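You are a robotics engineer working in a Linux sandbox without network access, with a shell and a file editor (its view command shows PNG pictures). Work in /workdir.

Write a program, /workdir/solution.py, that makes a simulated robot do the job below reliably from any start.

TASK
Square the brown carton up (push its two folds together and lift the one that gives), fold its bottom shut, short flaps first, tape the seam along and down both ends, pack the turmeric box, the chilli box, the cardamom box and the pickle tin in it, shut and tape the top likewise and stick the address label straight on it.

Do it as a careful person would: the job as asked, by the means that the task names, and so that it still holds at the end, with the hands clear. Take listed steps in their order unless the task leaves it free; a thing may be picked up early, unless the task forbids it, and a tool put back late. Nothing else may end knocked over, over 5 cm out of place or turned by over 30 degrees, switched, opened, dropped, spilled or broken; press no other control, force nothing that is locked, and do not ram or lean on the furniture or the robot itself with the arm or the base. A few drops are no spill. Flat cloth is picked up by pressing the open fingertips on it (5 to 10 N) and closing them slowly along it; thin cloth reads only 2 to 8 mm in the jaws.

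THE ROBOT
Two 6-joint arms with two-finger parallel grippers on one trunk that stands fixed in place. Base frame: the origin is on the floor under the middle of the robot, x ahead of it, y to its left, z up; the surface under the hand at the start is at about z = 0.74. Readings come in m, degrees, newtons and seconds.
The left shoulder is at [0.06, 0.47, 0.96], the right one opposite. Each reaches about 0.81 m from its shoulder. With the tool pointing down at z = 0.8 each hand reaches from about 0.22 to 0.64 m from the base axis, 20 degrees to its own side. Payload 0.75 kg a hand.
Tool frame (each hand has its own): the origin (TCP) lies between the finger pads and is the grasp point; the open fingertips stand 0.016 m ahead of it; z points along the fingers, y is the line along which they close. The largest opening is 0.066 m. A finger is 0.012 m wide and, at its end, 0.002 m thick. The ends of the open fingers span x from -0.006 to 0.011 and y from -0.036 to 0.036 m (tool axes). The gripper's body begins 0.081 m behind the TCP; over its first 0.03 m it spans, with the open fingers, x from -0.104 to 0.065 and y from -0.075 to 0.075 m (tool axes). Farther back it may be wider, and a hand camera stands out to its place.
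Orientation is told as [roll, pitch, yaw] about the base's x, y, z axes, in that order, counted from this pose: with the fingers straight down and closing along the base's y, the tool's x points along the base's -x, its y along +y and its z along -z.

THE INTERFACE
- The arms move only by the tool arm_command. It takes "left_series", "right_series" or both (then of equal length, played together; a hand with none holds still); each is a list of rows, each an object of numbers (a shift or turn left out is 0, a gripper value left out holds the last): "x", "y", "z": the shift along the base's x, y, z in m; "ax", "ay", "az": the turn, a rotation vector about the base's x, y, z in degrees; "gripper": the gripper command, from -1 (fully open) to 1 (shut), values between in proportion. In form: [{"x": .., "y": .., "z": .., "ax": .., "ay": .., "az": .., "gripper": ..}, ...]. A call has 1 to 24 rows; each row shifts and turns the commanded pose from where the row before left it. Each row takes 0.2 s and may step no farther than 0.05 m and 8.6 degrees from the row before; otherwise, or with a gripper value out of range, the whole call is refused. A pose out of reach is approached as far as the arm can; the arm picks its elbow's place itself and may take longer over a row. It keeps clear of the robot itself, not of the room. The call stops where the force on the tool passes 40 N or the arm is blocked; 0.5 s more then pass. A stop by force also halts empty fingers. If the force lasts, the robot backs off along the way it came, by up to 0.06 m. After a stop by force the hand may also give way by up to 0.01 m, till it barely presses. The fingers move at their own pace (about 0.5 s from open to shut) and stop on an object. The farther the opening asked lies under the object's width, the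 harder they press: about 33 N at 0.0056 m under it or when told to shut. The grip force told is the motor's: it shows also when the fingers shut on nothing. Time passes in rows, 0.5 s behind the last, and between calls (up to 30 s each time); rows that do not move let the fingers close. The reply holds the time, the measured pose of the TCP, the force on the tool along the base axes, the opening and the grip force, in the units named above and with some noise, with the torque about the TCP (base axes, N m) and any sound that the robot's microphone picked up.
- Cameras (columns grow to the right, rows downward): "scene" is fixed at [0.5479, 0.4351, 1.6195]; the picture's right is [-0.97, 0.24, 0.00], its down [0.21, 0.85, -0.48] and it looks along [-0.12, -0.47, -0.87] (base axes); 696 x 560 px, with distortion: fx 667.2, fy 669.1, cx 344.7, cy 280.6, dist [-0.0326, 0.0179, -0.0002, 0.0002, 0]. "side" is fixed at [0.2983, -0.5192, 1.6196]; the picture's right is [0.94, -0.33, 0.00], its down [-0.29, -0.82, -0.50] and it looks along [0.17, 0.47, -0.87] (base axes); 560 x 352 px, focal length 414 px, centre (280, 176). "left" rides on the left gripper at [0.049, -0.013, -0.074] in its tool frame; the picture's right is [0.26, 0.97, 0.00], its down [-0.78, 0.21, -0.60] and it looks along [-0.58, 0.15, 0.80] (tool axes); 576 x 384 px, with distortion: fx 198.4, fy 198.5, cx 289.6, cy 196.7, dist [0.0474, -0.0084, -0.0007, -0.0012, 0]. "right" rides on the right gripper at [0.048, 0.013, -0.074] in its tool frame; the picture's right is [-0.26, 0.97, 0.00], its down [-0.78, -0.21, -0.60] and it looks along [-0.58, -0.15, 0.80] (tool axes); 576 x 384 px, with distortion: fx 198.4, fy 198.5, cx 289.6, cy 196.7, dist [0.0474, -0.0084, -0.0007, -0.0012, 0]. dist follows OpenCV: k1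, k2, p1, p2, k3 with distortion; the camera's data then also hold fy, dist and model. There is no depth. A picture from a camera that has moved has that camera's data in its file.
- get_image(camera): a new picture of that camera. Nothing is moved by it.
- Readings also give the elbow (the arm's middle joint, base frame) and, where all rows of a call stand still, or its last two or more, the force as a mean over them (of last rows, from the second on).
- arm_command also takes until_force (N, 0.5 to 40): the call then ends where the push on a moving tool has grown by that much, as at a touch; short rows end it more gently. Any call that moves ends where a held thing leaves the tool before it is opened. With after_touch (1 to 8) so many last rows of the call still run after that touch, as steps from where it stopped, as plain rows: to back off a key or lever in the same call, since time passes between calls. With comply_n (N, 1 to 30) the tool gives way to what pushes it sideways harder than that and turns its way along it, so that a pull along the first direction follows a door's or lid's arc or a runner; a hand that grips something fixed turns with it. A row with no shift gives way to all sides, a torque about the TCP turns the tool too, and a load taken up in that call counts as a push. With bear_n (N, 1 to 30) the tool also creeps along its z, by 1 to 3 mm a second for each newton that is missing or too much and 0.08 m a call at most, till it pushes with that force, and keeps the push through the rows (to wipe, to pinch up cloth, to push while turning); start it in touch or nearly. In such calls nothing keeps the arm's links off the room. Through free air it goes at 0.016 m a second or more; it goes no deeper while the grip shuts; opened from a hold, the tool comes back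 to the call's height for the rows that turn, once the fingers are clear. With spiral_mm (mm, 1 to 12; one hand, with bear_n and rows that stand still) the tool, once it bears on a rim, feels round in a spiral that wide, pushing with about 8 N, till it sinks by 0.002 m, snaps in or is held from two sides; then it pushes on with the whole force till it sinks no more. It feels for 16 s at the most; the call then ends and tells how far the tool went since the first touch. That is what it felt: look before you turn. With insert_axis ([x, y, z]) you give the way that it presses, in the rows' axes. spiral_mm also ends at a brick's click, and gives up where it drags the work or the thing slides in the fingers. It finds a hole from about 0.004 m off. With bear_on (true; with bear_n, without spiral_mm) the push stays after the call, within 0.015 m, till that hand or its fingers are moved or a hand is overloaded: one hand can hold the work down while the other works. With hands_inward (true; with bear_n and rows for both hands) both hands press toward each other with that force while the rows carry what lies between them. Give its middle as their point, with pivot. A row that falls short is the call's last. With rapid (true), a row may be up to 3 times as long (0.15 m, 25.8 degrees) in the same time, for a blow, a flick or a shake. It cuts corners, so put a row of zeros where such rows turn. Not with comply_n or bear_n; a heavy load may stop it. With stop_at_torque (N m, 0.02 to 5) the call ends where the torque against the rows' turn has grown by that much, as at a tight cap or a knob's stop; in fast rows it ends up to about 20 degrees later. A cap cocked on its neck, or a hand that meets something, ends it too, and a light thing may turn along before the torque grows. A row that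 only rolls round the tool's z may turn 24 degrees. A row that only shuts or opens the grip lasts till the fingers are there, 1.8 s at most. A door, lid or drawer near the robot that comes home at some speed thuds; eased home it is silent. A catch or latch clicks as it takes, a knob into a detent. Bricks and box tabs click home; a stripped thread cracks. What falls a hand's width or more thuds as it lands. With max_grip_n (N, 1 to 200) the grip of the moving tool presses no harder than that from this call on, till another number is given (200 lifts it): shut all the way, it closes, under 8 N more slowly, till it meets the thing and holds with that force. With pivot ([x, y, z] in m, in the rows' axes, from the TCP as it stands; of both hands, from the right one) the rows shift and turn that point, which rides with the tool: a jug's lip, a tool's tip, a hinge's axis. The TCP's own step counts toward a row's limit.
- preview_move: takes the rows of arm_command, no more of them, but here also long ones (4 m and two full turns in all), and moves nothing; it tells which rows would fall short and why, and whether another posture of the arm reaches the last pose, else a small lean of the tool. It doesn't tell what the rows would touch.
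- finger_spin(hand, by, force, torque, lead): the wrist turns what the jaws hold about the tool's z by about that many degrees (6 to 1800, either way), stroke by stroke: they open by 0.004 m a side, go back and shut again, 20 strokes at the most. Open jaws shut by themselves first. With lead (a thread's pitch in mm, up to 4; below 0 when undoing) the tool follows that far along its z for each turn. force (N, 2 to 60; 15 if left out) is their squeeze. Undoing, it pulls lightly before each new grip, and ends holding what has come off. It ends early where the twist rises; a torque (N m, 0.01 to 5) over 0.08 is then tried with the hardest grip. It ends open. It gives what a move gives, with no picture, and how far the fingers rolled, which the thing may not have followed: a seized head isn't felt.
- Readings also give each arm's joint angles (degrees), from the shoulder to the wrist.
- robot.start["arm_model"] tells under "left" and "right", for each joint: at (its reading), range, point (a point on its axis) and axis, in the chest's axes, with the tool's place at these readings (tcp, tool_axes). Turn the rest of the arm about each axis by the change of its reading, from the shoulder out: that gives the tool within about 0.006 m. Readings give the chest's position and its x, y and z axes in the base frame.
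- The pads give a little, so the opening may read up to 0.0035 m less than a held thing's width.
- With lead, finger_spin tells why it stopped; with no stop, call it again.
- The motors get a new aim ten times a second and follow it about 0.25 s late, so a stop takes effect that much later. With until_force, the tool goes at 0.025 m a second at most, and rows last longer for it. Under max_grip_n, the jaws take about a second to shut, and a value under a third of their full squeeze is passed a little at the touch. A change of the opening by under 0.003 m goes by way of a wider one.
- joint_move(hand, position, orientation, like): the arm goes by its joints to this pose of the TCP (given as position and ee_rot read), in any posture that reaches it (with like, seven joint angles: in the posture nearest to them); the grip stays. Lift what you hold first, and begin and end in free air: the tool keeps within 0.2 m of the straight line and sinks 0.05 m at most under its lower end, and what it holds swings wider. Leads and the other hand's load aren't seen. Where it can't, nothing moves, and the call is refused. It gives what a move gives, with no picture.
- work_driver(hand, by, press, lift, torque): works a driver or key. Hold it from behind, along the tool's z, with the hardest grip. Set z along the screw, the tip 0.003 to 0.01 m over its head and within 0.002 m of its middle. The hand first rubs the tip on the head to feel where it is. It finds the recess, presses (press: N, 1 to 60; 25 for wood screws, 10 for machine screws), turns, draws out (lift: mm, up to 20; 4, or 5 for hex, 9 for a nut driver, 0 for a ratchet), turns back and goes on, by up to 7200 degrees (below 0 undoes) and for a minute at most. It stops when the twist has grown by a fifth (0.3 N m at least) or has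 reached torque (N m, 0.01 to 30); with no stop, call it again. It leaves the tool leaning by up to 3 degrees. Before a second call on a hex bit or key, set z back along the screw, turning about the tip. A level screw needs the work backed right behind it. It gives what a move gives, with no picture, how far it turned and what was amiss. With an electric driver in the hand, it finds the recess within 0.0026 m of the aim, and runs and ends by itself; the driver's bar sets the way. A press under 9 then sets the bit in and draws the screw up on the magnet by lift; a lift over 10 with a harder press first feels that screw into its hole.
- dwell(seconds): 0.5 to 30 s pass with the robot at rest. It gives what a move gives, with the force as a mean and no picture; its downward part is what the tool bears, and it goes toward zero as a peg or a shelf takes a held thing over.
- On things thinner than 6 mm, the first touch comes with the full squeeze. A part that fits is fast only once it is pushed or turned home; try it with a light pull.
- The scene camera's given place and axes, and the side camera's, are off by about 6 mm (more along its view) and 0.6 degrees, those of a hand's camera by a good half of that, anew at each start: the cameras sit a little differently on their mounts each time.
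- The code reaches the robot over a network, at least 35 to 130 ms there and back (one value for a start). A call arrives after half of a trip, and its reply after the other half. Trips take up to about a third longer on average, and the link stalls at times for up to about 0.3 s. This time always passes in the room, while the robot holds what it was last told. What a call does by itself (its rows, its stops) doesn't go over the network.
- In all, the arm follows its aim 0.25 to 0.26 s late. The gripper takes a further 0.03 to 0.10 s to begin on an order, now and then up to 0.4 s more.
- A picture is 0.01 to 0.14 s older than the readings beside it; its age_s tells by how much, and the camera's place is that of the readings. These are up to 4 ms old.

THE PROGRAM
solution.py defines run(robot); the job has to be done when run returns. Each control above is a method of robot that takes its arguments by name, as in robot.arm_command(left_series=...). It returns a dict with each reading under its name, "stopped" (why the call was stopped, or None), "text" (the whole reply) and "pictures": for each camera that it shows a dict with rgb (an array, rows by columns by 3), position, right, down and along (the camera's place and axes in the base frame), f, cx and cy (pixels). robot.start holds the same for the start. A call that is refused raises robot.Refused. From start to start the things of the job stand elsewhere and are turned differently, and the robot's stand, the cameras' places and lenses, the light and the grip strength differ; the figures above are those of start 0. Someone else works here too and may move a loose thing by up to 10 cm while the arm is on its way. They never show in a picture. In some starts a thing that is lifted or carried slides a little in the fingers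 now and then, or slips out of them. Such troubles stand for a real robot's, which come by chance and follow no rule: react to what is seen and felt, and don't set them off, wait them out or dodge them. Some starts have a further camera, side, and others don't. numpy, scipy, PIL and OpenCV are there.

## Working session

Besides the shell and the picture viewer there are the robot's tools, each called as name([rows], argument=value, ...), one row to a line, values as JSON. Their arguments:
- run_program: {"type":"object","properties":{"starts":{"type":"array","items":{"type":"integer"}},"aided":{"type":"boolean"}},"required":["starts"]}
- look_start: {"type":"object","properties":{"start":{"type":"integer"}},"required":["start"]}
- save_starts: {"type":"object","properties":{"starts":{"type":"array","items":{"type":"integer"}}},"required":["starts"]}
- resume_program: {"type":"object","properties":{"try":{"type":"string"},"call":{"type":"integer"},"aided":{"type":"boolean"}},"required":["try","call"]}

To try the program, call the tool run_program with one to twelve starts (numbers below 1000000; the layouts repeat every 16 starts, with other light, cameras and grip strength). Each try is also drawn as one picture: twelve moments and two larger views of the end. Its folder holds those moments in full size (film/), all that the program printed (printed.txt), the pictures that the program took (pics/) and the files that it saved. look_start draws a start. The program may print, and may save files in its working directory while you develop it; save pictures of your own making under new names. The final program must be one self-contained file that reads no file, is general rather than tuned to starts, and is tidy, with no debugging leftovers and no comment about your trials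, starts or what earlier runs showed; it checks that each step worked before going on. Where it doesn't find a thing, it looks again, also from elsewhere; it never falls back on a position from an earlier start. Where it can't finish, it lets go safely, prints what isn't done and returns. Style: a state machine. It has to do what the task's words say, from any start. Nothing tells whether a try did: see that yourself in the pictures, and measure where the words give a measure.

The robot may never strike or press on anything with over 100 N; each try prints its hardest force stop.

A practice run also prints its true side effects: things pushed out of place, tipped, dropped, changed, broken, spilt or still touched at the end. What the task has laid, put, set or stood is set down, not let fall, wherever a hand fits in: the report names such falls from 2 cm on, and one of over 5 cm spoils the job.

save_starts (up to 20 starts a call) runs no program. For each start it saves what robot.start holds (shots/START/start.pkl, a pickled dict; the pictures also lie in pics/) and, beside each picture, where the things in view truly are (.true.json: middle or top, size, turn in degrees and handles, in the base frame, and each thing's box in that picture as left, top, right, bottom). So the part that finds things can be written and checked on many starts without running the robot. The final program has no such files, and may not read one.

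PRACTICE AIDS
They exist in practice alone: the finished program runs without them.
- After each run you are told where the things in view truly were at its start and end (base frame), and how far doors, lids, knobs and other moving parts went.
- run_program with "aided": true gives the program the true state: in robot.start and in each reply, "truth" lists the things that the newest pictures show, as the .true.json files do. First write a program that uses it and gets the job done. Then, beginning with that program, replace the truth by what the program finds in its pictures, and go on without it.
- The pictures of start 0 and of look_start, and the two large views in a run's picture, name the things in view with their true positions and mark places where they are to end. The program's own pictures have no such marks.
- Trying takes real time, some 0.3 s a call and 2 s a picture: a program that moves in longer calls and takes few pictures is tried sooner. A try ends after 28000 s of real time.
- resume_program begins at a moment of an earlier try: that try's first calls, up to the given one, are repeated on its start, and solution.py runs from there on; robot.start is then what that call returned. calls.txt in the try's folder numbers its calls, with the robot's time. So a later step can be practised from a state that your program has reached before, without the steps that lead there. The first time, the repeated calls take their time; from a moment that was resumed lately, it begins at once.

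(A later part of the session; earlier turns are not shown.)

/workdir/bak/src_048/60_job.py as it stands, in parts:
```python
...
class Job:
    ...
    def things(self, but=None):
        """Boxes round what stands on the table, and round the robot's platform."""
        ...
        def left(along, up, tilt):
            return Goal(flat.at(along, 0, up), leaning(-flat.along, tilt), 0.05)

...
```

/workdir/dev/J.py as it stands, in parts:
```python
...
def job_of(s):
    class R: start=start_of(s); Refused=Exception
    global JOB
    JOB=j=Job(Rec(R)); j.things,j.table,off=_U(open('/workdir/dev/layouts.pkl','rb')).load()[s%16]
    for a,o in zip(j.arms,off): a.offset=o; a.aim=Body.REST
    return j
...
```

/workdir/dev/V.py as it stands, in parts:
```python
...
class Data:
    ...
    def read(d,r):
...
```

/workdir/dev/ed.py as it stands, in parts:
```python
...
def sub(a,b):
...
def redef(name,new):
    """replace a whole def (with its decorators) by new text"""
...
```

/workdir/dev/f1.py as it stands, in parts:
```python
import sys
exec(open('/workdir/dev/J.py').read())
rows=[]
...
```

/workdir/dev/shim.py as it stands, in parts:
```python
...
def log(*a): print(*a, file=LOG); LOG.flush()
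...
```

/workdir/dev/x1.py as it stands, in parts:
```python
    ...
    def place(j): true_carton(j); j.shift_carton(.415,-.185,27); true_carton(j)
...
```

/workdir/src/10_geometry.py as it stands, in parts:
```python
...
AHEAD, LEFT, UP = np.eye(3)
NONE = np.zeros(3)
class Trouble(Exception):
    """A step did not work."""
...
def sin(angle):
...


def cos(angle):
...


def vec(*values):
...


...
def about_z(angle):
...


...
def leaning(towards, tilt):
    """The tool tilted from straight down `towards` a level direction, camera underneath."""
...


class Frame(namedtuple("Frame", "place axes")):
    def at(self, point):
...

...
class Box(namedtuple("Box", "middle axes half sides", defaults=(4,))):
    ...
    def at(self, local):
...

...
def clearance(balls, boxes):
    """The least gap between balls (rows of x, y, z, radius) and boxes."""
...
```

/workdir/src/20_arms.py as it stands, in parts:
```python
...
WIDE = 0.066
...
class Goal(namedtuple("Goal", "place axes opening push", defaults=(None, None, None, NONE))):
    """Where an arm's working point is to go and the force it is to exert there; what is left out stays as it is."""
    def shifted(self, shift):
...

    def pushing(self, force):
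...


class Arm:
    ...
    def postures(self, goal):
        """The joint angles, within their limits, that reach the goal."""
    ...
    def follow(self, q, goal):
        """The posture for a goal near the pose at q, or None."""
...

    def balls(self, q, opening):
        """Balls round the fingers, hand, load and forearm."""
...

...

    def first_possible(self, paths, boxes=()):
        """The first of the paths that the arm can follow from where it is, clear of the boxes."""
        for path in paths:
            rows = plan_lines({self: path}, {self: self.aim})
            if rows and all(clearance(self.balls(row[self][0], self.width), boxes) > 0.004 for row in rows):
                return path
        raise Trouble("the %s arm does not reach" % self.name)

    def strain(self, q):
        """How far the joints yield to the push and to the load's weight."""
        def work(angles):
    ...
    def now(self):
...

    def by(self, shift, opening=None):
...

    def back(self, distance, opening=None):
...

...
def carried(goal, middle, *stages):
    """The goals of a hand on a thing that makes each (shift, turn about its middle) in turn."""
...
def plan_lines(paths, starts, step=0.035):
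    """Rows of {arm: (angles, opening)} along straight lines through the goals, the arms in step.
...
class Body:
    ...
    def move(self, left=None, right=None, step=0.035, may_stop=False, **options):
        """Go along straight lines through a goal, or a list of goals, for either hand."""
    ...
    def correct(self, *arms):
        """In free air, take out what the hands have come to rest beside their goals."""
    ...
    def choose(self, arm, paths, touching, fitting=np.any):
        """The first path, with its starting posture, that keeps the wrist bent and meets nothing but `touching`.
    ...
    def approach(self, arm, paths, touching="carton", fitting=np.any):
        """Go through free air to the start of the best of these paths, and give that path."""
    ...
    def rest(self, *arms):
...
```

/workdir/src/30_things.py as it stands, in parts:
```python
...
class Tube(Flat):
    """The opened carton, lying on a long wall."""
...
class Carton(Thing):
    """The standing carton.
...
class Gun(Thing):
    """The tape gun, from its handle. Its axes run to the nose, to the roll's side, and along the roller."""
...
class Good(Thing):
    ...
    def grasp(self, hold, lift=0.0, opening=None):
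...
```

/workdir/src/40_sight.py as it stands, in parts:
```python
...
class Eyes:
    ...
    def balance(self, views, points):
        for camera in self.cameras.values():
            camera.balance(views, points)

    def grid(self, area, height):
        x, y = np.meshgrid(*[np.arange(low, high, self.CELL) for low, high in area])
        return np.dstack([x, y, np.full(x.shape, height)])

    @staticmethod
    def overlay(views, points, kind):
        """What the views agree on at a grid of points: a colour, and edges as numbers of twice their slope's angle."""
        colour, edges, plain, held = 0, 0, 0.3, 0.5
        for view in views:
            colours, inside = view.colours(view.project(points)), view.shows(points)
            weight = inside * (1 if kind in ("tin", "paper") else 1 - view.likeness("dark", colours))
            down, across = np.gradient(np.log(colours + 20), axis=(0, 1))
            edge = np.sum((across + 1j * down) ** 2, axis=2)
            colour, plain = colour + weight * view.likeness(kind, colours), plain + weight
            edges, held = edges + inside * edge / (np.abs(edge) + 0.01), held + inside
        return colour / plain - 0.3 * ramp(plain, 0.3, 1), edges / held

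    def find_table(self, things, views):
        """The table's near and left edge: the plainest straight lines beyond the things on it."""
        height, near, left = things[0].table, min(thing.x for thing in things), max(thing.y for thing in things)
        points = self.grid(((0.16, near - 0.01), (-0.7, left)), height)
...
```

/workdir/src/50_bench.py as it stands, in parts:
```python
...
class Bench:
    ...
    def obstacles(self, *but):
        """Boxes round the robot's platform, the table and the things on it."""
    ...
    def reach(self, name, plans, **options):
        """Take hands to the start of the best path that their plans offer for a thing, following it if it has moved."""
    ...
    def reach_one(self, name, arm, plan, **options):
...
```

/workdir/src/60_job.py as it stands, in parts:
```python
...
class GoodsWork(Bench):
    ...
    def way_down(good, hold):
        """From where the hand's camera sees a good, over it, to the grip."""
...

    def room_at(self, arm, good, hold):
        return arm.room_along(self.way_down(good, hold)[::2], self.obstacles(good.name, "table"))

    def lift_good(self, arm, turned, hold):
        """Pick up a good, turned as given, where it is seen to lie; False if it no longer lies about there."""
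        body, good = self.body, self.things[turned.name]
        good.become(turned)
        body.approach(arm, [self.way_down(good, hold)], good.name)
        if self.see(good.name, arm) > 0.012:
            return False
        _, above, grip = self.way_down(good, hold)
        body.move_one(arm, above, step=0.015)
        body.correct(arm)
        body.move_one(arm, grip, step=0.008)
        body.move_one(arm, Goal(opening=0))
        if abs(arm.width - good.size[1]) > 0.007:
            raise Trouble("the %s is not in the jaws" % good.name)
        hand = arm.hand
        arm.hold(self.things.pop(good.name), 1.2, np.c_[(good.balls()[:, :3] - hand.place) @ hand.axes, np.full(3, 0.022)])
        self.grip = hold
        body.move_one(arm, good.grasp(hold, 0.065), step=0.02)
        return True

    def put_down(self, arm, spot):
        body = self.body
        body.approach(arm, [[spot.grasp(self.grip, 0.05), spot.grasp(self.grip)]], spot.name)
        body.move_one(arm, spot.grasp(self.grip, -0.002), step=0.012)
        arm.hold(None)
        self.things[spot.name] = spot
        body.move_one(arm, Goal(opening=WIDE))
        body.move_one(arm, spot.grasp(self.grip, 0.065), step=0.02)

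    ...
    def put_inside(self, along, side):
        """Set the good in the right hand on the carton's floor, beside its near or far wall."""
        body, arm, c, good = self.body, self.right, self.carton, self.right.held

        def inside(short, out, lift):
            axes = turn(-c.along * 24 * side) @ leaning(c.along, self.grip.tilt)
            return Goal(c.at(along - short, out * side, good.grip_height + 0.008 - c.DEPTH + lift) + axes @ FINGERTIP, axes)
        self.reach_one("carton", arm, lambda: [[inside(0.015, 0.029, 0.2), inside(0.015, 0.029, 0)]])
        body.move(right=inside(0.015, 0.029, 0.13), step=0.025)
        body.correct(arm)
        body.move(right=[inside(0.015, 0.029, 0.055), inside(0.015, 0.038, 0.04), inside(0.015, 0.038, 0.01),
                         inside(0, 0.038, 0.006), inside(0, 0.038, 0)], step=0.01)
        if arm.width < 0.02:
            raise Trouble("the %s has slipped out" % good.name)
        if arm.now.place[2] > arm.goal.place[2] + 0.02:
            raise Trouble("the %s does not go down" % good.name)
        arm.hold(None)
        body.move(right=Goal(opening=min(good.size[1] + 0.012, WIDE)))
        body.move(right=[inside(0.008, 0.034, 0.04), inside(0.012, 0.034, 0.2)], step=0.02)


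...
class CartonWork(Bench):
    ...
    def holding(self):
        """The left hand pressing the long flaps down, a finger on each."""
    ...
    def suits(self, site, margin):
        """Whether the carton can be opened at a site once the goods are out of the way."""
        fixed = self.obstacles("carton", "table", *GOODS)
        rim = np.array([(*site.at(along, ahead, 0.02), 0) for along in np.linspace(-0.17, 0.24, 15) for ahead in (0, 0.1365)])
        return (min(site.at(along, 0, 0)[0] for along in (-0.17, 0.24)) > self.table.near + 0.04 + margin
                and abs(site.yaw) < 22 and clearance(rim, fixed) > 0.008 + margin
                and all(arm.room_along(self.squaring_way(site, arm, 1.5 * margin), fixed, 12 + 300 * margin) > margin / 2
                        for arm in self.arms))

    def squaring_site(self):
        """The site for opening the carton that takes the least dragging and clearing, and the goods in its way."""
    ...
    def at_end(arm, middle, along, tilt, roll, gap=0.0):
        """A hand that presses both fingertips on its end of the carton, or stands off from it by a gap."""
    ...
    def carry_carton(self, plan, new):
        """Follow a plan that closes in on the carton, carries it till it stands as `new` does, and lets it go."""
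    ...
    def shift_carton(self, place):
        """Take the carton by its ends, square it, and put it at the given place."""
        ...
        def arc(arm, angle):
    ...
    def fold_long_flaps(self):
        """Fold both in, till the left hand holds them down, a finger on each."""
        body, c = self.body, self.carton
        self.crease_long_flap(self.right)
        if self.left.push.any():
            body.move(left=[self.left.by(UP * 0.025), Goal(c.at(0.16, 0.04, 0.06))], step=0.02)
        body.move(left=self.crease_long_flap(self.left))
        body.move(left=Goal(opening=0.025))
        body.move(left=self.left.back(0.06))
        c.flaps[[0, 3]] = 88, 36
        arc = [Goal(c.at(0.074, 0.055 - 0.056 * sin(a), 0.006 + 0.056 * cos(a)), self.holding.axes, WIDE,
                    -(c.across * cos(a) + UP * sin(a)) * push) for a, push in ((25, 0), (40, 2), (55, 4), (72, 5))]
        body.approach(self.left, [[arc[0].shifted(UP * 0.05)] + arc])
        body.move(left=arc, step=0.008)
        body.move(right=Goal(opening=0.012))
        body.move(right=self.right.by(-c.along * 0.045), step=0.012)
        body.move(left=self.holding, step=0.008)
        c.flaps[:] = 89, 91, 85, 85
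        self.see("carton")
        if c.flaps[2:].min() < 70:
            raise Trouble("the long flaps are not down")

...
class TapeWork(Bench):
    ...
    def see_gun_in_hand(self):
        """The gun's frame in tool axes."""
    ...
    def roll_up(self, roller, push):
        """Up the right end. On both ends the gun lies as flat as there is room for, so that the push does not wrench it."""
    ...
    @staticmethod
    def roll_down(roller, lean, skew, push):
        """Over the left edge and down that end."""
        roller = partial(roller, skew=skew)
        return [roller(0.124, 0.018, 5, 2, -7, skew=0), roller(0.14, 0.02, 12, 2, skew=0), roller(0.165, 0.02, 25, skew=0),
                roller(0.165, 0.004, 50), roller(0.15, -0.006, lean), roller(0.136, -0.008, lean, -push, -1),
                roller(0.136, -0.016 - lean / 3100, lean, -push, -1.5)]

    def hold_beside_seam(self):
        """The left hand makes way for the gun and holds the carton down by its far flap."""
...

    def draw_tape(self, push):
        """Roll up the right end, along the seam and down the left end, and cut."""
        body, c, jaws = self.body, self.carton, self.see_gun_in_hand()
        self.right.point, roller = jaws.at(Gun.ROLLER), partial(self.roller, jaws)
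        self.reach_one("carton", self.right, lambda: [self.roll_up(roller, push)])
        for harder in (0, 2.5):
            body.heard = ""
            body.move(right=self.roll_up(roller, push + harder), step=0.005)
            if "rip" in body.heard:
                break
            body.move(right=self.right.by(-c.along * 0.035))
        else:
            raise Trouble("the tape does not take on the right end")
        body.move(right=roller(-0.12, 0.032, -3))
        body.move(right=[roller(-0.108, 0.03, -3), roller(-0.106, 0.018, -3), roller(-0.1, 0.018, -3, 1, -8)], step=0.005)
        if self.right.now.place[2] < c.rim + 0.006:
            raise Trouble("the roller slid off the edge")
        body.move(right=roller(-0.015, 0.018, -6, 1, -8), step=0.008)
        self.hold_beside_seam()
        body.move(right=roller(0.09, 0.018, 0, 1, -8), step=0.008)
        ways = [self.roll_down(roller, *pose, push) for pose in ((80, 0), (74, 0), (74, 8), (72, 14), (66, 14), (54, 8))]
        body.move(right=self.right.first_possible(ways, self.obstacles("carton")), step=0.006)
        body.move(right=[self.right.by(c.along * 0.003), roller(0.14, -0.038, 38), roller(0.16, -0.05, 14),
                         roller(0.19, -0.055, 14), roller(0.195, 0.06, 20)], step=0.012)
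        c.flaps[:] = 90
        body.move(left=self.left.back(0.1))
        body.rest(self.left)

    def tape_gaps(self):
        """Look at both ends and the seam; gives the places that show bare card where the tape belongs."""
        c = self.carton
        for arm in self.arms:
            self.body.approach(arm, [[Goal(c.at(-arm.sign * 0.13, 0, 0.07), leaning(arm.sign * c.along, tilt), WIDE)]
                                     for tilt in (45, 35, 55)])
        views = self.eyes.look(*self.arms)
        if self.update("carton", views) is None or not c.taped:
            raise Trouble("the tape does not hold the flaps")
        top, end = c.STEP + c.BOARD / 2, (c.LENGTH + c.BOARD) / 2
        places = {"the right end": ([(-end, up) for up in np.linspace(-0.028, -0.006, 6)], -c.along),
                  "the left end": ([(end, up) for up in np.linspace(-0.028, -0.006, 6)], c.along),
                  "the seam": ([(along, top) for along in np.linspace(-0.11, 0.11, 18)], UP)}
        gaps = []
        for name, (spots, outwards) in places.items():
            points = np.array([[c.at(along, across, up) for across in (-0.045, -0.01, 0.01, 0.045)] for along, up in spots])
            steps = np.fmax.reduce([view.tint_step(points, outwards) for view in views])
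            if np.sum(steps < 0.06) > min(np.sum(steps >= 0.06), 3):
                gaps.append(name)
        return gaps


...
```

```bash
cd /workdir; sed -n 1,150p src/40_sight.py; cat dev/J.py dev/ed.py dev/b.sh
```

```text
# ---------------------------------------------------------------- sight

def ramp(value, low, high):
    return np.clip((value - low) / (high - low), 0, 1)


# How well a colour fits each kind, from 0 to 1. It is given by its logarithmic brightness, its
# red over green and its green over blue, each less that of the table.
KINDS = {
    "card": lambda v, r, y: (ramp(r * 0.65 + y * 0.75, 0.09, 0.19) * ramp(r, 0.02, 0.07) * ramp(r, 0.6, 0.5)
                             * ramp(y, 0.9, 0.7) * ramp(v, -1.9, -1.6)),
    "tape": lambda v, r, y: ramp(r * 0.5 + y * 0.85, 0.36, 0.5) * ramp(r, 0.85, 0.7) * ramp(r, 0.1, 0.2),
    "red": lambda v, r, y: ramp(r - 0.6 * np.maximum(y, 0), 0.2, 0.55) * ramp(v, -2.6, -2.3),
    "yellow": lambda v, r, y: ramp(y - 1.8 * np.maximum(r, 0), 0.1, 0.45) * ramp(r, -0.15, -0.05) * ramp(v, -2.2, -1.9),
    "green": lambda v, r, y: ramp(-r, 0.12, 0.35) * ramp(y, -0.2, -0.05) * ramp(v, -2.4, -2.1),
    "tin": lambda v, r, y: ramp(-y - r * 0.5, 0.03, 0.13) * ramp(-r, 1.2, 1.0),
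    "paper": lambda v, r, y: ramp(v, -0.65, -0.3) * ramp(r * 0.65 + y * 0.75, 0.14, 0.02),
    "dark": lambda v, r, y: ramp(-v, 0.45, 0.75) * ramp(r * 0.65 + y * 0.75, 0.06, -0.02) * ramp(r, -0.5, -0.35)
    * ramp(y, -0.65, -0.5),
    "table": lambda v, r, y: ramp(np.hypot(r, y), 0.12, 0.07) * ramp(v, -0.6, -0.4),
}

Marks = namedtuple("Marks", "solid local pixels normals sigma tried")


class Camera:
    """How a camera truly sits, as a shift and turn in its own axes, and the table's colour in it."""
    SPREAD = vec(0.006, 0.006, 0.01, 0.6, 0.6, 0.6)

    def __init__(self, name, arm=None):
        self.name, self.arm = name, arm
        self.seat, self.white = np.zeros(6), None
        self.spread = self.SPREAD * (0.6 if arm else 1)

    def balance(self, views, points):
        """Take the commonest light, pale colour at the points as the table's."""
        seen = [(view, view.project(points)) for view in views if view.camera is self]
        colours = np.log(np.vstack([cv2.blur(view.colours(pixels), (2, 2))[view.holds(pixels)]
                                    for view, pixels in seen]) + 6)
        tints = colours - colours.mean(axis=1, keepdims=True)
        tinted, blue = np.ptp(tints, axis=1), colours[:, 2]
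        chosen = tinted < np.median(tinted[blue >= np.percentile(blue, 75)]) + 0.12
        chosen &= blue > np.percentile(blue, 90) - 0.3
        unclipped = colours.max(axis=1) < np.log(256)
        if unclipped[chosen].mean() > 0.1:
            chosen &= unclipped
        self.white = np.median(tints[chosen], axis=0) + np.median(colours[chosen].mean(axis=1))


class View:
    """One picture."""

    def __init__(self, camera, picture):
        self.camera = camera
        self.screens = ()  # boxes that may hide what is looked for
        self.rgb = np.asarray(picture["rgb"], np.float32)
        self.given = vec(*picture["position"]), np.column_stack([picture[k] for k in ("right", "down", "along")])
        self.focal = vec(picture["f"], picture.get("fy", picture["f"]))
        self.centre = vec(picture["cx"], picture["cy"])
        self.lens = vec(*picture.get("dist", np.zeros(5)))
        if camera.arm:
            self.angles = camera.arm.reading
            self.hand_as_read = camera.arm.chain(self.angles)[2:]
        self.locate()

    def locate(self):
        """Work out the true place and axes from the present calibration."""
        place, axes = self.given
        if self.camera.arm:
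            self.hand = self.camera.arm.chain(self.angles + self.camera.arm.offset)[2:]
            twist = self.hand[1] @ self.hand_as_read[1].T
            place, axes = self.hand[0] + twist @ (place - self.hand_as_read[0]), twist @ axes
        self.place, self.axes = place + axes @ self.camera.seat[:3], axes @ turn(self.camera.seat[3:])

    def project(self, points):
        seen = (points - self.place) @ self.axes
        x, y = np.moveaxis(seen[..., :2] / np.maximum(seen[..., 2:], 1e-3), -1, 0)
        k1, k2, p1, p2, k3 = self.lens
        r2 = np.minimum(x * x + y * y, 4)
        gain, xy = 1 + r2 * (k1 + r2 * (k2 + r2 * k3)), np.clip(x * y, -2, 2)
        return self.centre + self.focal * np.stack([x * gain + 2 * p1 * xy + p2 * (r2 + 2 * np.minimum(x * x, 4)),
                                                    y * gain + 2 * p2 * xy + p1 * (r2 + 2 * np.minimum(y * y, 4))], -1)

    def holds(self, pixels, margin=3):
        return np.all((pixels > margin) & (pixels < vec(*self.rgb.shape[1::-1]) - 1 - margin), axis=-1)

    def shows(self, points):
        return np.all([self.holds(self.project(points))] + [~box.hit(self.place, points, 1) for box in self.screens], axis=0)

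    def colours(self, pixels):
        """The colours at a table of pixel places."""
        return cv2.remap(self.rgb, np.clip(pixels, -9, 9999).astype(np.float32), None, cv2.INTER_LINEAR,
                         borderMode=cv2.BORDER_REPLICATE)

    def likeness(self, kind, colours):
        red, green, blue = np.moveaxis(np.log(colours + 6) - self.camera.white, -1, 0)
        return KINDS[kind]((red + green + blue) / 3, red - green, green - blue)

    def tint_step(self, points, outwards):
        """For rows of four points on a face of card: how far the inner two differ in tint from the outer; NaN where hidden."""
        pixels = self.project(points)
        colours = self.colours(pixels)
        tints = np.diff(np.log(colours + 6))
        plain = self.holds(pixels) & (self.likeness("dark", colours) < 0.5)
        plain[:, ::3] &= self.likeness("card", colours[:, ::3]) > 0.6
        facing = unit(self.place - points[0, 0]) @ outwards > 0.2
        steps = np.linalg.norm(tints[:, 1:3] - tints[:, ::3].mean(axis=1, keepdims=True), axis=2).min(axis=1)
        return np.where(plain.all(axis=1) & facing, steps, np.nan)

    def outline(self, solids):
        """Points on the outline of the coloured solids: solid, place in it, place, tangent and way out."""
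        found = []
        for index, (kind, solid) in enumerate(solids):
            spacing = max(0.003, 4 * norm(solid.middle - self.place) / self.focal[0], solid.half.max() / 15)
            local, tangents = solid.outline(self.place, spacing)
            points = solid.at(local)
            out = np.cross(tangents, points - self.place)
            out *= (np.sign(np.sum(out * (points - solid.middle), axis=1)) / np.linalg.norm(out, axis=1))[:, None]
            free = self.shows(points)
            for other_kind, other in solids:
                if other is not solid and other_kind == kind:
                    free &= ~other.hit(self.place, points + out * 0.001)
            found.append((np.full(free.sum(), index), local[free], points[free], tangents[free], out[free]))
        return [np.concatenate(column) for column in zip(*found)]

    def find_edges(self, solids, reach):
        """Look across the solids' outline, as far as `reach`, for where their colour ends."""
        solid, local, points, tangents, out = self.outline(solids)
        if not len(solid):
            return Marks(solid, local, local[:, :2], local[:, :2], local[:, 0], 0)
        pixels = self.project(points)
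        normals = (self.project(points + tangents * 1e-4) - pixels)[:, ::-1] * vec(1, -1)
        normals /= np.linalg.norm(normals, axis=1, keepdims=True) + 1e-12
        scale = np.sum((self.project(points + out * 1e-4) - pixels) * normals, axis=1) / 1e-4
        normals, scale = normals * np.sign(scale)[:, None], np.abs(scale)
        stride = normals * np.maximum(0.5, reach * scale / 12)[:, None]
        colours = self.colours(pixels[:, None] + np.arange(-18, 19)[:, None] * stride[:, None])
        like, dark = np.zeros(colours.shape[:2]), self.likeness("dark", colours)
        kinds = np.array([kind for kind, _ in solids])[solid]
        for kind in set(kinds):
            like[kinds == kind] = self.likeness(kind, colours[kinds == kind])
        steps = np.arange(-12, 13)
        fall = np.stack([like[:, k + 13:k + 18].mean(axis=1) - like[:, k + 19:k + 24].mean(axis=1) for k in steps], 1)
        shiny = np.log(colours[kinds == "tin"] + 20)  # shows any colour, so any sharp step counts
        fall[kinds == "tin"] = np.tanh(np.linalg.norm(shiny[:, 4:-8] - shiny[:, 8:-4], axis=2) / 0.4)
        best = np.argmax(fall - np.abs(steps) / 60, axis=1)
        rows, window = np.arange(len(best))[:, None], best[:, None] + np.arange(13)
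        near = colours[rows, window]
        contrast = near[:, :4].mean(axis=1) - near[:, -4:].mean(axis=1)
        slope = np.maximum(np.einsum("nkc,nc->nk", near[:, 1:-3] - near[:, 3:-1], contrast), 0) ** 2 + 1e-6
exec(open('/workdir/dev/V.py').read())
def job_of(s):
    class R: start=start_of(s); Refused=Exception
    global JOB
    JOB=j=Job(Rec(R)); j.things,j.table,off=_U(open('/workdir/dev/layouts.pkl','rb')).load()[s%16]
    for a,o in zip(j.arms,off): a.offset=o; a.aim=Body.REST
    return j
def ck(run,c=None):
    global JOB
    fs=sorted(glob.glob(f'/workdir/runs/{run}/ck_*.pkl'),key=lambda f:int(f.split('ck_')[1][:-4])); f=fs[-1] if c is None else f'/workdir/runs/{run}/ck_{c}.pkl'
    JOB=j=_U(open(f,'rb')).load()[1]; return j
def views_of(run,j,a,b):
    o=[]
    for s in shots(run):
        if a<=s['call']<=b:
            for arm in j.arms: arm.reading=np.delete(np.asarray(s['read'][arm.name+'_joint angles'],float),2); arm.width=s['read'][arm.name+'_gripper_width']
            v=View(j.eyes.cameras[s['camera']],s['pic']); v.call=s['call']; v.truth={t['name']:t for t in s['truth'] or []}; o.append(v)
    return o
def logline(run,pat): return [l for l in open(f'/workdir/runs/{run}/log.txt') if pat in l]
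def ck_after(run,c):
    cs=sorted(int(f.split('ck_')[1][:-4]) for f in glob.glob(f'/workdir/runs/{run}/ck_*.pkl')); return ck(run,next((k for k in cs if k>=c),cs[-1]))
def faces(run,c,px=1000):
    """rectified right end | top | left end from the views up to call c"""
    j=ck_after(run,c); V=views_of(run,j,c-len(j.eyes.cameras)+1,c); C=j.carton; e=(C.LENGTH+C.BOARD)/2; T=np.arange(-.07,.07,1/px); o=[]
    for P,n in (([(-e,u) for u in np.arange(-.09,.004,1/px)],-C.along),([(a,.006) for a in np.arange(-e,e,1/px)],UP),([(e,u) for u in np.arange(.004,-.09,-1/px)],C.along)):
        G=np.array([C.at(a,0,u) for a,u in P])[None]+T[:,None,None]*C.across
        v=max(V,key=lambda v:unit(v.place-G.mean((0,1)))@n*v.holds(v.project(G)).mean()); im=v.colours(v.project(G)); o+=[im*150/np.median(im[...,0]),np.full((len(T),3,3),255.)]
    return np.hstack(o)
import glob
def sub(a,b):
    hits=[(f,open(f).read()) for f in glob.glob('/workdir/src/*.py')]; hits=[(f,s) for f,s in hits if a in s]
    assert len(hits)==1 and hits[0][1].count(a)==1,(a,[(f,s.count(a)) for f,s in hits]); f,s=hits[0]; open(f,'w').write(s.replace(a,b))
def redef(name,new):
    """replace a whole def (with its decorators) by new text"""
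    import ast
    found=[]
    for f in glob.glob('/workdir/src/*.py'):
        s=open(f).read()
        for top in ast.parse(s).body:
            for n,full in [(top,getattr(top,'name',''))]+[(m,top.name+'.'+getattr(m,'name','')) for m in (top.body if isinstance(top,ast.ClassDef) else [])]:
                if full==name or full.endswith('.'+name): found.append((f,s,n))
    assert len(found)==1,(name,len(found)); f,s,n=found[0]; L=s.split('\n'); a=min([n.lineno]+[d.lineno for d in n.decorator_list])-1
    new=new.strip('\n'); L[a:n.end_lineno+(0 if new else 1)]=new.split('\n') if new else []; open(f,'w').write('\n'.join(L))
#!/bin/bash
# b.sh 'python tail' [run_dir:call ...] : builds solution.py = src + shim + tail (+ embedded checkpoints)
cd /workdir; X=$1; shift; cat src/*.py dev/shim.py > solution.py; if [ -f "$X" ]; then cat $X; else echo "$X"; fi >> solution.py
python3 - "$@" >> solution.py <<'P'
import sys,base64
print('RESUME =',[base64.b64encode(open('/workdir/runs/%s/ck_%s.pkl'%tuple(a.split(':')),'rb').read()).decode() for a in sys.argv[1:]])
P
python3 -m py_compile solution.py
```

```bash
cd /workdir; grep -n -B8 -A3 "XX" runs/057_start11/log.txt | head -40 | cut -c1-260; grep -n -i "joint_move" runs/057_start11/calls.txt | tail -3 | cut -c1-400; grep -h "moved [0-9][0-9]\.\|moved [0-9][0-9][0-9]" runs/05[47]_start*/log.txt | grep -v carton | cut -c1-150
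```

```text
201-   m 337 put_inside:1353 | r (484 -169 968) e(1 2 2) F[1 0 -5] w62.4 q5=36 T-0.04
202-== pack call 337 t 574.7 cpu 31
203-   a 341 lift_good:1248 l (454 149 815) e(1 0 0) [52 48 67 -33 79 120] 5.4s
204-  see 344 chilli box moved 0.6 Good (461 160) yaw 55.5 sup 0.84 n 163 doubt (3 4) cpu 0.0  | true (466 156 757) y-124.0 t0
205-   m 345 lift_good:1252 | l (465 170 791) e(-1 2 4) F[1 -1 3] w65.9 q5=74 T0.07
206-   m 347 lift_good:1254 | l (467 165 754) e(2 -2 2) F[-1 2 3] w65.9 q5=71 T0.06
207-   m 348 lift_good:1255 | l (467 165 754) e(2 -2 2) F[-2 4 4] w49.2 q5=71 T0.08
208-   m 349 lift_good:1261 | l (468 165 815) e(2 -2 -2) F[0 0 -6] w49.2 q5=77 T-0.11
209:  XX Refused('it found no way there; nothing moved') ['pack:1946', 'hand_over:1331', 'relocate:1299', 'put_down:1266', 'approach:524', 'swing:478', 'by_joints:496', 'f:2036', 'call:67', '_answer:53']
210-== recover call 350 t 594.5 cpu 31
211-   m 352 let_go:1980 | r (323 -449 1155) e(0 -2 0) F[4 2 4] w66.2 q5=79 T0.09
212-   m 353 let_go:1975 | l (621 0 1115) e(9 -9 -10) F[-12 10 -7] w49.2 q5=46 T-0.06
--
218-   m 361 let_go:1982 | l (445 133 873) e(5 1 1) F[-1 1 -4] w66.0 q5=88 T-0.12
219-== pack call 381 t 631.0 cpu 50
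220-   a 384 lift_good:1248 l (461 159 808) e(1 3 -7) [51 49 66 -33 79 119] 24.1s
221-  see 387 chilli box moved 0.3 Good (468 167) yaw 56.7 sup 0.84 n 156 doubt (3 5) cpu 0.0  | true (473 163 757) y-123.0 t0
222-   m 388 lift_good:1252 | l (469 172 784) e(-3 -1 -3) F[-2 -2 5] w65.5 q5=74 T0.01
223-   m 391 lift_good:1254 | l (474 170 753) e(1 -3 1) F[-5 2 4] w65.8 q5=71 T0.11
224-   m 392 lift_good:1255 | l (474 171 753) e(2 -3 1) F[-1 -6 5] w49.3 q5=71 T0.07
225-   m 393 lift_good:1261 | l (482 181 815) e(9 8 -1) F[0 0 -6] w49.3 q5=77 T-0.10
226:  XX Refused('it found no way there; nothing moved') ['pack:1946', 'hand_over:1331', 'relocate:1299', 'put_down:1266', 'approach:524', 'swing:478', 'by_joints:496', 'f:2036', 'call:67', '_answer:53']
227-== recover call 394 t 666.5 cpu 51
228-   m 396 let_go:1980 | r (322 -450 1152) e(-2 -3 -3) F[2 0 0] w66.2 q5=78 T-0.04
229-   m 397 let_go:1975 | l (632 20 1114) e(15 3 -10) F[-14 13 -7] w49.3 q5=43 T-0.06
230-  !! arm_command 400 676.9 stopped in row 1 (left hand): the force on the tool passed its limit at 42 N (the readings are from after the stop); the commanded pose is now the mea | 
231:  XX Trouble('a move was stopped') ['recover:1988', 'let_go:1976', 'put_down:1266', 'approach:525', 'correct:436', 'move:419']
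232-== recover call 400 t 676.9 cpu 51
233-   m 402 let_go:1980 | r (322 -450 1152) e(-2 -3 -3) F[1 -1 0] w66.2 q5=78 T-0.10
234-   m 403 let_go:1975 | l (491 168 1021) e(6 -8 1) F[-11 12 -5] w51.6 q5=102 T-0.05
--
240-   m 411 let_go:1982 | l (434 137 846) e(-15 -1 -26) F[1 0 -4] w65.9 q5=87 T-0.09
241-== pack call 431 t 710.7 cpu 69
242-   a 434 lift_good:1248 l (455 159 816) e(1 1 2) [52 48 68 -33 79 120] 23.9s
243-  see 437 chilli box moved 0.5 Good (461 169) yaw 56.7 sup 0.89 n 169 doubt (3 4) cpu 0.0  | true (466 165 757) y-123.0 t0
244-   m 438 lift_good:1252 | l (463 177 789) e(-2 1 2) F[1 -1 3] w65.9 q5=74 T0.05
245-   m 440 lift_good:1254 | l (466 173 758) e(0 -3 6) F[-11 9 10] w64.9 q5=71 T-0.17
246-   m 441 lift_good:1255 | l (467 174 756) e(1 -2 4) F[-8 7 7] w49.1 q5=71 T0.10
247-   m 442 lift_good:1261 | l (469 177 818) e(3 1 1) F[2 -3 -6] w49.1 q5=76 T-0.06
248:  XX Refused('it found no way there; nothing moved') ['pack:1946', 'hand_over:1331', 'relocate:1299', 'put_down:1266', 'approach:524', 'swing:478', 'by_joints:496', 'f:2036', 'call:67', '_answer:53']
273:273 467.9 s joint_move
291:291 502.6 s joint_move
314:314 539.2 s joint_move
  see 364 chilli box moved 74.3 Good (432 66) yaw 32.8 sup 0.53 n 43 doubt (7 9) cpu 0.2  | true (433 61 757) y32.0 t0
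  see 510 gun moved 10.0 Gun (368 -536) yaw 10.0 sup 0.62 n 122 doubt (5 3) cpu 0.2  | true (461 -505 769) y10.0 t0
  see 44 chilli box moved 105.3 Good (532 137) yaw 14.0 sup 0.67 n 93 doubt (6 4) cpu 0.2  | true (531 135 757) y14.0 t0
  see 442 cardamom box moved 64.8 Good (336 4) yaw 415.9 sup 0.88 n 77 doubt (5 6) cpu 0.2  | true (335 7 755) y57.0 t0
  see 312 gun moved 13.1 Gun (367 -525) yaw 5.8 sup 0.71 n 252 doubt (4 3) cpu 0.2  | true (453 -498 769) y6.0 t0
  see 570 gun moved 15.1 Gun (390 -509) yaw 4.2 sup 0.68 n 193 doubt (5 3) cpu 0.2  | true (480 -490 769) y3.0 t0
  see 308 gun moved 11.4 Gun (490 -648) yaw -4.0 sup 0.72 n 266 doubt (4 3) cpu 0.3  | true (579 -635 769) y-4.0 t0
```

```bash
cd /workdir; cp -r src bak/src_058; cat > /tmp/e.py <<'E'
exec(open('/workdir/dev/ed.py').read())
redef('Arm.room_along','''
    def room_along(self, path, boxes, bend=18, fitting=np.any):
        """The least gap to the boxes at the path's goals, in the best posture; -1 where it is out of reach."""
        def room(q):
            gaps = []
            for goal in path:
                q = self.follow(q, goal)
                if q is None or abs(q[4]) < bend:
                    return -1
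                gaps.append(clearance(self.balls(q, path[0].opening or WIDE), boxes))
            return min(gaps)
        return max(map(room, filter(fitting, self.postures(path[0]))), default=-1)
''')
redef('Arm.first_possible','''
    def first_possible(self, paths, boxes=()):
        """The first of the paths that the arm can follow from where it is, clear of the boxes in truth and as it reads."""
        for path in paths:
            rows = plan_lines({self: path}, {self: self.aim})
            if rows and all(clearance(self.balls(row[self][0] - offset, self.width), boxes) > margin
                            for row in rows for offset, margin in ((0, 0.004), (self.offset, 0.011))):
                return path
        raise Trouble("the %s arm does not reach" % self.name)
''')
sub('''    def room_at(self, arm, good, hold):
        return arm.room_along(self.way_down(good, hold)[::2], self.obstacles(good.name, "table"))
''','''    @staticmethod
    def wrist_down(q):
        return q[4] > 0

    def room_at(self, arm, good, hold):
        return arm.room_along(self.way_down(good, hold)[::2], self.obstacles(good.name, "table"), fitting=self.wrist_down)
''')
sub("body.approach(arm, [self.way_down(good, hold)], good.name)","body.approach(arm, [self.way_down(good, hold)], good.name, self.wrist_down)")
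sub("spot.grasp(self.grip)]], spot.name)","spot.grasp(self.grip)]], spot.name, self.wrist_down)")
sub("""self.reach_one("carton", arm, lambda: [[inside(0.015, 0.029, 0.2), inside(0.015, 0.029, 0)]])""",
"""self.reach_one("carton", arm, lambda: [[inside(0.015, 0.029, up) for up in (0.2, 0)]], fitting=self.wrist_down)""")
redef('roll_down','''
    @staticmethod
    def roll_down(roller, lean, skew, push):
        """Over the left edge, to a stand-off before that end, and down it."""
        roller = partial(roller, skew=skew)
        return [roller(0.124, 0.018, 5, 2, -7, skew=0), roller(0.14, 0.02, 12, 2, skew=0), roller(0.162, 0.02, 25, skew=0),
                roller(0.162, 0.002, 50), roller(0.149, -0.012, lean), roller(0.136, -0.012, lean, -push, -1),
                roller(0.136, -0.016 - lean / 3100, lean, -push, -1.5)]
''')
redef('draw_tape','''
    def draw_tape(self, push):
        """Roll up the right end, along the seam and down the left end, and cut."""
        body, c, arm, jaws = self.body, self.carton, self.right, self.see_gun_in_hand()
        arm.point, roller = jaws.at(Gun.ROLLER), partial(self.roller, jaws)
        self.reach_one("carton", arm, lambda: [self.roll_up(roller, push)])
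        for harder in (0, 2.5):
            body.heard = ""
            body.move(right=self.roll_up(roller, push + harder), step=0.005)
            if "rip" in body.heard:
                break
            body.move(right=arm.by(-c.along * 0.035))
        else:
            raise Trouble("the tape does not take on the right end")
        body.move(right=[roller(-0.12, 0.034, -3), roller(-0.106, 0.032, -3)])
        body.correct(arm)
        body.move(right=[roller(-0.106, 0.018, -3), roller(-0.103, 0.018, -3, 1, -9)], step=0.005)
        if arm.now.place[2] < c.rim + 0.006:
            raise Trouble("the roller slid off the edge")
        body.move(right=roller(-0.015, 0.018, -6, 1, -9), step=0.008)
        self.hold_beside_seam()
        body.move(right=roller(0.09, 0.018, 0, 1, -9), step=0.008)
        ways = [self.roll_down(roller, *pose, push) for pose in ((80, 0), (74, 0), (74, 8), (72, 14), (66, 14), (54, 8))]
        way = arm.first_possible(ways, self.obstacles("carton"))
        body.move(right=way[:-2], step=0.006)
        body.correct(arm)
        body.move(self.left.goal.pushing(self.left.push + c.along * 3), way[-2], step=0.004)
        body.move(right=way[-1], step=0.005)
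        body.move(right=[arm.by(c.along * 0.003), roller(0.14, -0.038, 38), roller(0.16, -0.05, 14),
                         roller(0.19, -0.055, 14), roller(0.195, 0.06, 20)], step=0.012)
        c.flaps[:] = 90
        body.move(left=self.left.back(0.1))
        body.rest(self.left)
''')
sub('''[[Goal(c.at(-arm.sign * 0.13, 0, 0.07), leaning(arm.sign * c.along, tilt), WIDE)]
                                     for tilt in (45, 35, 55)])''','''[[Goal(c.at(-arm.sign * 0.155, 0, 0.05), leaning(arm.sign * c.along, tilt), WIDE)]
                                     for tilt in (28, 35, 42, 50)])''')
E
python3 /tmp/e.py; grep -n "stand\b\|carry_carton\|!!" runs/057_start3/log.txt | head -20 | cut -c1-250; grep -A8 "  table" runs/057_start3/log.txt | cut -c1-120; grep -B3 "XX" runs/057_start4/log.txt | tail -12 | cut -c1-250
```

```text
67:== stand call 122 t 185.4 cpu 13
68:  !! arm_command 125 195.0 stopped in row 14 (left hand): the force on the tool passed its limit at 51 N (the readings are from after the stop); the commanded pose is now the me | 
69:  XX Trouble('the left arm was stopped on its way') ['stand:1886', 'stand_up:1506', 'carry_carton:1483', 'reach_both:1223', 'reach:1210', 'approach:524', 'swing:480']
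76:== stand call 153 t 226.9 cpu 35
77:  !! arm_command 156 255.6 stopped in row 12 (left hand): the force on the tool passed its limit at 47 N (the readings are from after the stop); the commanded pose is now the me | 
78:  XX Trouble('the left arm was stopped on its way') ['stand:1886', 'stand_up:1506', 'carry_carton:1483', 'reach_both:1223', 'reach:1210', 'approach:524', 'swing:480']
84:== stand call 182 t 282.9 cpu 57
85:  !! arm_command 185 312.3 stopped in row 12 (left hand): the force on the tool passed its limit at 44 N (the readings are from after the stop); the commanded pose is now the me | 
86:  XX Trouble('the left arm was stopped on its way') ['stand:1886', 'stand_up:1506', 'carry_carton:1483', 'reach_both:1223', 'reach:1210', 'approach:524', 'swing:480']
92:== stand call 211 t 339.9 cpu 78
93:  !! arm_command 214 368.1 stopped in row 12 (left hand): the force on the tool passed its limit at 47 N (the readings are from after the stop); the commanded pose is now the me | 
94:  XX Trouble('the left arm was stopped on its way') ['stand:1886', 'stand_up:1506', 'carry_carton:1483', 'reach_both:1223', 'reach:1210', 'approach:524', 'swing:480']
  table (740 248 479) [array([ 1.3,  0.2, -0.4, -2.4, -2.1, -0.3]), array([-1.3, -0. , -0.3,  2.7,  0.3, -1.2])] 
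    carton Flat (513 -129) yaw -0.1 
    feeder Feeder (546 222) yaw -1.9 
    gun Gun (420 -518) yaw 20.7 
    turmeric box Good (324 112) yaw -31.4 
    chilli box Good (385 313) yaw 89.3 
    cardamom box Good (419 181) yaw 88.3 
    pickle tin Good (624 347) yaw 0.0
== make_room call 42 t 67.4 cpu 9
  see 411 chilli box NOT SURE Good (434 19) yaw 27.0 sup 0.11 n 18 doubt (39 16) cpu 0.2  | true (476 -6 757) y27.0 t0
  XX Trouble('the chilli box is not in sight') ['pack:1944', 'lift_good:1249', 'see:1192']
--
== pack call 435 t 656.7 cpu 72
   a 438 lift_good:1248 r (375 25 816) e(0 0 1) [62 40 78 -23 42 55] 26.5s
  see 441 chilli box NOT SURE Good (413 8) yaw 26.9 sup 0.09 n 15 doubt (178 91) cpu 0.2  | true (476 -6 757) y27.0 t0
  XX Trouble('the chilli box is not in sight') ['pack:1944', 'lift_good:1249', 'see:1192']
--
== pack call 465 t 708.6 cpu 93
   a 468 lift_good:1248 r (373 26 814) e(-2 0 -1) [63 40 78 -23 42 55] 27.7s
  see 471 chilli box NOT SURE Good (435 20) yaw 27.0 sup 0.12 n 19 doubt (49 23) cpu 0.2  | true (476 -6 757) y27.0 t0
  XX Trouble('the chilli box is not in sight') ['pack:1944', 'lift_good:1249', 'see:1192']
```

```bash
cd /workdir; python3 - <<'E'
import glob,re
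for d in sorted(glob.glob('runs/05[3478]_start*')):
    t=open(d+'/log.txt').read(); segs=t.split('\n== '); o=[]
    for s in segs:
        if s.startswith('square_up'):
            m=re.findall(r'Tube .*?corner (\S+)',s); o.append('sq'+(m[-1] if m else '')+('X' if 'XX' in s else ''))
        if s.startswith('stand'):
            m=re.findall(r'Carton .*?yaw (\S+) corner (\S+)',s); o.append('ST'+(str(m[-1]) if m else '')+('X' if 'XX' in s else ''))
    print(d[5:],*o[:6])
E
diff bak/src_056/70_states.py src/70_states.py | head -20; diff <(grep -A16 "def stand_up" bak/src_054/60_job.py) <(grep -A16 "def stand_up" src/60_job.py)
```

```text
053_start0 sq69.0 ST('24.8', '93.1')
053_start15 sq59.4 ST('25.6', '70.1')
053_start3 sq65.2 ST('22.8', '92.5')
053_start9 sq68.8 ST('23.9', '93.7')
054_start1 sq58.3 ST('24.5', '71.5')
054_start10 sq53.6 sq52.0 sq52.2 sq52.3 sq54.5 sq57.5
054_start11 sq67.2 ST('27.0', '90.3')
054_start12 sq53.5 sq53.2X sq53.3X sq53.2X sq53.2X
054_start13 sq59.9 ST('25.0', '70.9')
054_start14 sq53.8 sq53.2X sq52.9X sq52.9X sq52.9X
054_start2 sq58.8 ST('25.4', '68.2')
054_start4 sq71.4 ST('25.4', '92.4')
054_start5 sq57.6 ST('24.8', '71.1')
054_start6 sqX
054_start7 sq70.4 ST('25.6', '92.0')
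054_start8 sq1.5 sq58.1 ST('23.6', '70.3')
057_start0 sq71.3 ST('26.0', '91.8')
057_start1 sq59.8 ST('24.0', '70.2')
057_start11 sq66.4 ST('25.8', '92.6')
057_start12 sq74.2 ST('25.7', '91.9')
057_start14 sq54.6 ST('27.0', '73.4')
057_start15 sq52.7 sq51.8 sq51.8X ST('26.0', '92.0')
057_start2 sq74.6 ST('26.9', '92.1')
057_start3 sq70.6 STX STX STX STX
057_start4 sq57.9 ST('24.2', '73.8')
057_start6 sq61.5 ST('24.2', '77.3')
057_start7 sqX ST('28.2', '89.8')
057_start9 sq54.0 sq53.8X ST('25.5', '93.2')
058_start14 sq
058_start15 sq
058_start2 sq
11a12
>         self.tape_push = 6.5
47c48
<         return self.stand if c.corner > 48 else self.square_up
---
>         return self.stand if c.corner > 54 else self.square_up
75c76
<         self.draw_tape()
---
>         self.draw_tape(self.tape_push)
82a84
>             self.tape_push = 8.5
```

```bash
cd /workdir; cat > /tmp/e.py <<'E'
exec(open('/workdir/dev/ed.py').read())
redef('stand_up','''
    def tube_grips(self, tube, arm):
        """Ways to press the opened carton square between level hands, one finger over the other, and to lift it."""
        middle = tube.at(tube.LONG / 2, 0, 0.123 + arm.sign * 0.005)
        overhang = max(arm.sign * tube.SHORT * cos(tube.corner), 0)
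        for slant, roll in product((0, 18, 32), (-90, 90)):
            path = [self.at_end(arm, middle + UP * up, tube.along, 90, roll, gap)
                    for up, gap in ((0, 0.025 + overhang), (0, 1e-4), (0, 0), (0.04, 0))]
            yield [goal._replace(axes=about_z(-arm.sign * slant) @ goal.axes) for goal in path], roll

    def stand_up(self):
        """Stand the opened carton on its top flaps."""
        tube, new = self.carton, self.work_place

        def plan(arm):
            goal = partial(self.at_end, arm)
            last = new.foot + new.across * (0.034 + arm.sign * 0.005) + UP * tube.HALF_HEIGHT
            high = new.foot + vec(0.01, 0, 0.21)
            for gripping, roll in self.tube_grips(tube, arm):
                rolling = carried(goal(high + UP * arm.sign * 0.005, LEFT, 90, roll), high, (NONE, LEFT * 90))
                yield gripping + rolling + [goal(last + UP * up, new.along, 75, roll + 90, gap)
                                            for up, gap in ((0.03, 0), (0, 0), (0, 0.02))]
        self.carry_carton(plan, new)
''')
sub('''                        for arm in self.arms))

    def squaring_site''','''                        and any(arm.room_along(path[:2], fixed, 12) > 0.002 + margin / 2
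                                for path, _ in self.tube_grips(Tube(*site.values, site.table, 70), arm))
                        for arm in self.arms))

    def squaring_site''')
sub('''        arc = [Goal(c.at(0.074, 0.055 - 0.056 * sin(a), 0.006 + 0.056 * cos(a)), self.holding.axes, WIDE,
                    -(c.across * cos(a) + UP * sin(a)) * push) for a, push in ((25, 0), (40, 2), (55, 4), (72, 5))]
        body.approach(self.left, [[arc[0].shifted(UP * 0.05)] + arc])
        body.move(left=arc, step=0.008)
''','''        arcs = [[Goal(c.at(along, 0.055 - 0.056 * sin(a), 0.006 + 0.056 * cos(a)), self.holding.axes, WIDE,
                      -(c.across * cos(a) + UP * sin(a)) * push) for a, push in ((25, 0), (40, 2), (55, 4), (72, 5))]
                for along in (0.074, 0.082, 0.09)]
        body.move(left=body.approach(self.left, [[arc[0].shifted(UP * 0.05)] + arc for arc in arcs])[1:], step=0.008)
''')
E
python3 /tmp/e.py; dev/b.sh "STOP = lambda j,n,k: (n=='recover' and k>3) or j.body.time>1300"; grep -h "XX" runs/057_start4/log.txt | head -3 | cut -c1-200;  cat > /tmp/t.py <<'E'
exec(open('/workdir/dev/J.py').read())
j=job_of(4); j.body.robot=None
# reach of holding and of shift_carton for displaced cartons
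for up in (False,True):
  for x in (.41,.427,.435,.443):
    o=[]
    for y in (-.174,-.19,-.206):
      for yaw in (22,27,32):
        j.things['carton']=Carton(x,y,yaw,.74,up); P=j.left.postures(j.holding); o.append('%3d'%P[0][2] if P else '  -')
    print(up,x,*o)
def can(c,place):
    j.things={'carton':c}; res=[]
    j.carry_carton=lambda plan,new: res.extend(bool(j.body.choose(a,plan(a),'carton')) for a in j.arms)
    j.shift_carton(place); return '.' if all(res) else 'L' if res[1] else 'R' if res[0] else 'B'
for base,up in ((j.packing_place,True),(j.work_place,True),(j.work_place,False)):
    print(base.x,base.y,base.yaw,up)
    for dx in (.1,.05,0,-.05):
        print(dx,*[''.join(can(replace(base,x=base.x+dx,y=base.y+dy,yaw=base.yaw+a,upright=up),base) for dy in (.1,.05,0,-.05,-.1)) for a in (-20,0,20)])
E
python3 /tmp/t.py
```

```text
  XX Trouble('the left arm has no way to the carton') ['shut:1900', 'fold_long_flaps:1579', 'approach:522']
  XX Trouble('the chilli box is not in sight') ['pack:1944', 'lift_good:1249', 'see:1192']
  XX Trouble('the chilli box is not in sight') ['pack:1944', 'lift_good:1249', 'see:1192']
False 0.41  67  68  67  61  62  62  55  56  55
False 0.427  63  64  64  57  58  58  51  51  51
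False 0.435  61  63  63  55  56  56  48  49  49
False 0.443  59  61  61  53  54  55  46  47  47
True 0.41  72  73  73  67  68  67  61  62  61
True 0.427  69  70  70  63  64  64  57  58  58
True 0.435  67  68  68  62  63  63  55  56  56
True 0.443  65  67  67  60  61  61  53  54  54
0.44 -0.22 0 True
0.1 LLLLL .LLLL ...LB
0.05 LLLLL ..LLL ....L
0 .LLLL ...LL .....
-0.05 ..LLL ....L .....
0.427 -0.19 27 True
0.1 ...LL RRRRB RRRRB
0.05 ....L ..... RRRRB
0 ..... ..... RR...
-0.05 ..... ..... .....
0.427 -0.19 27 False
0.1 ....L RRRRR RRRRR
0.05 ..... ..... RRRRR
0 ..... ..... RR...
-0.05 ..... ..... .....
```

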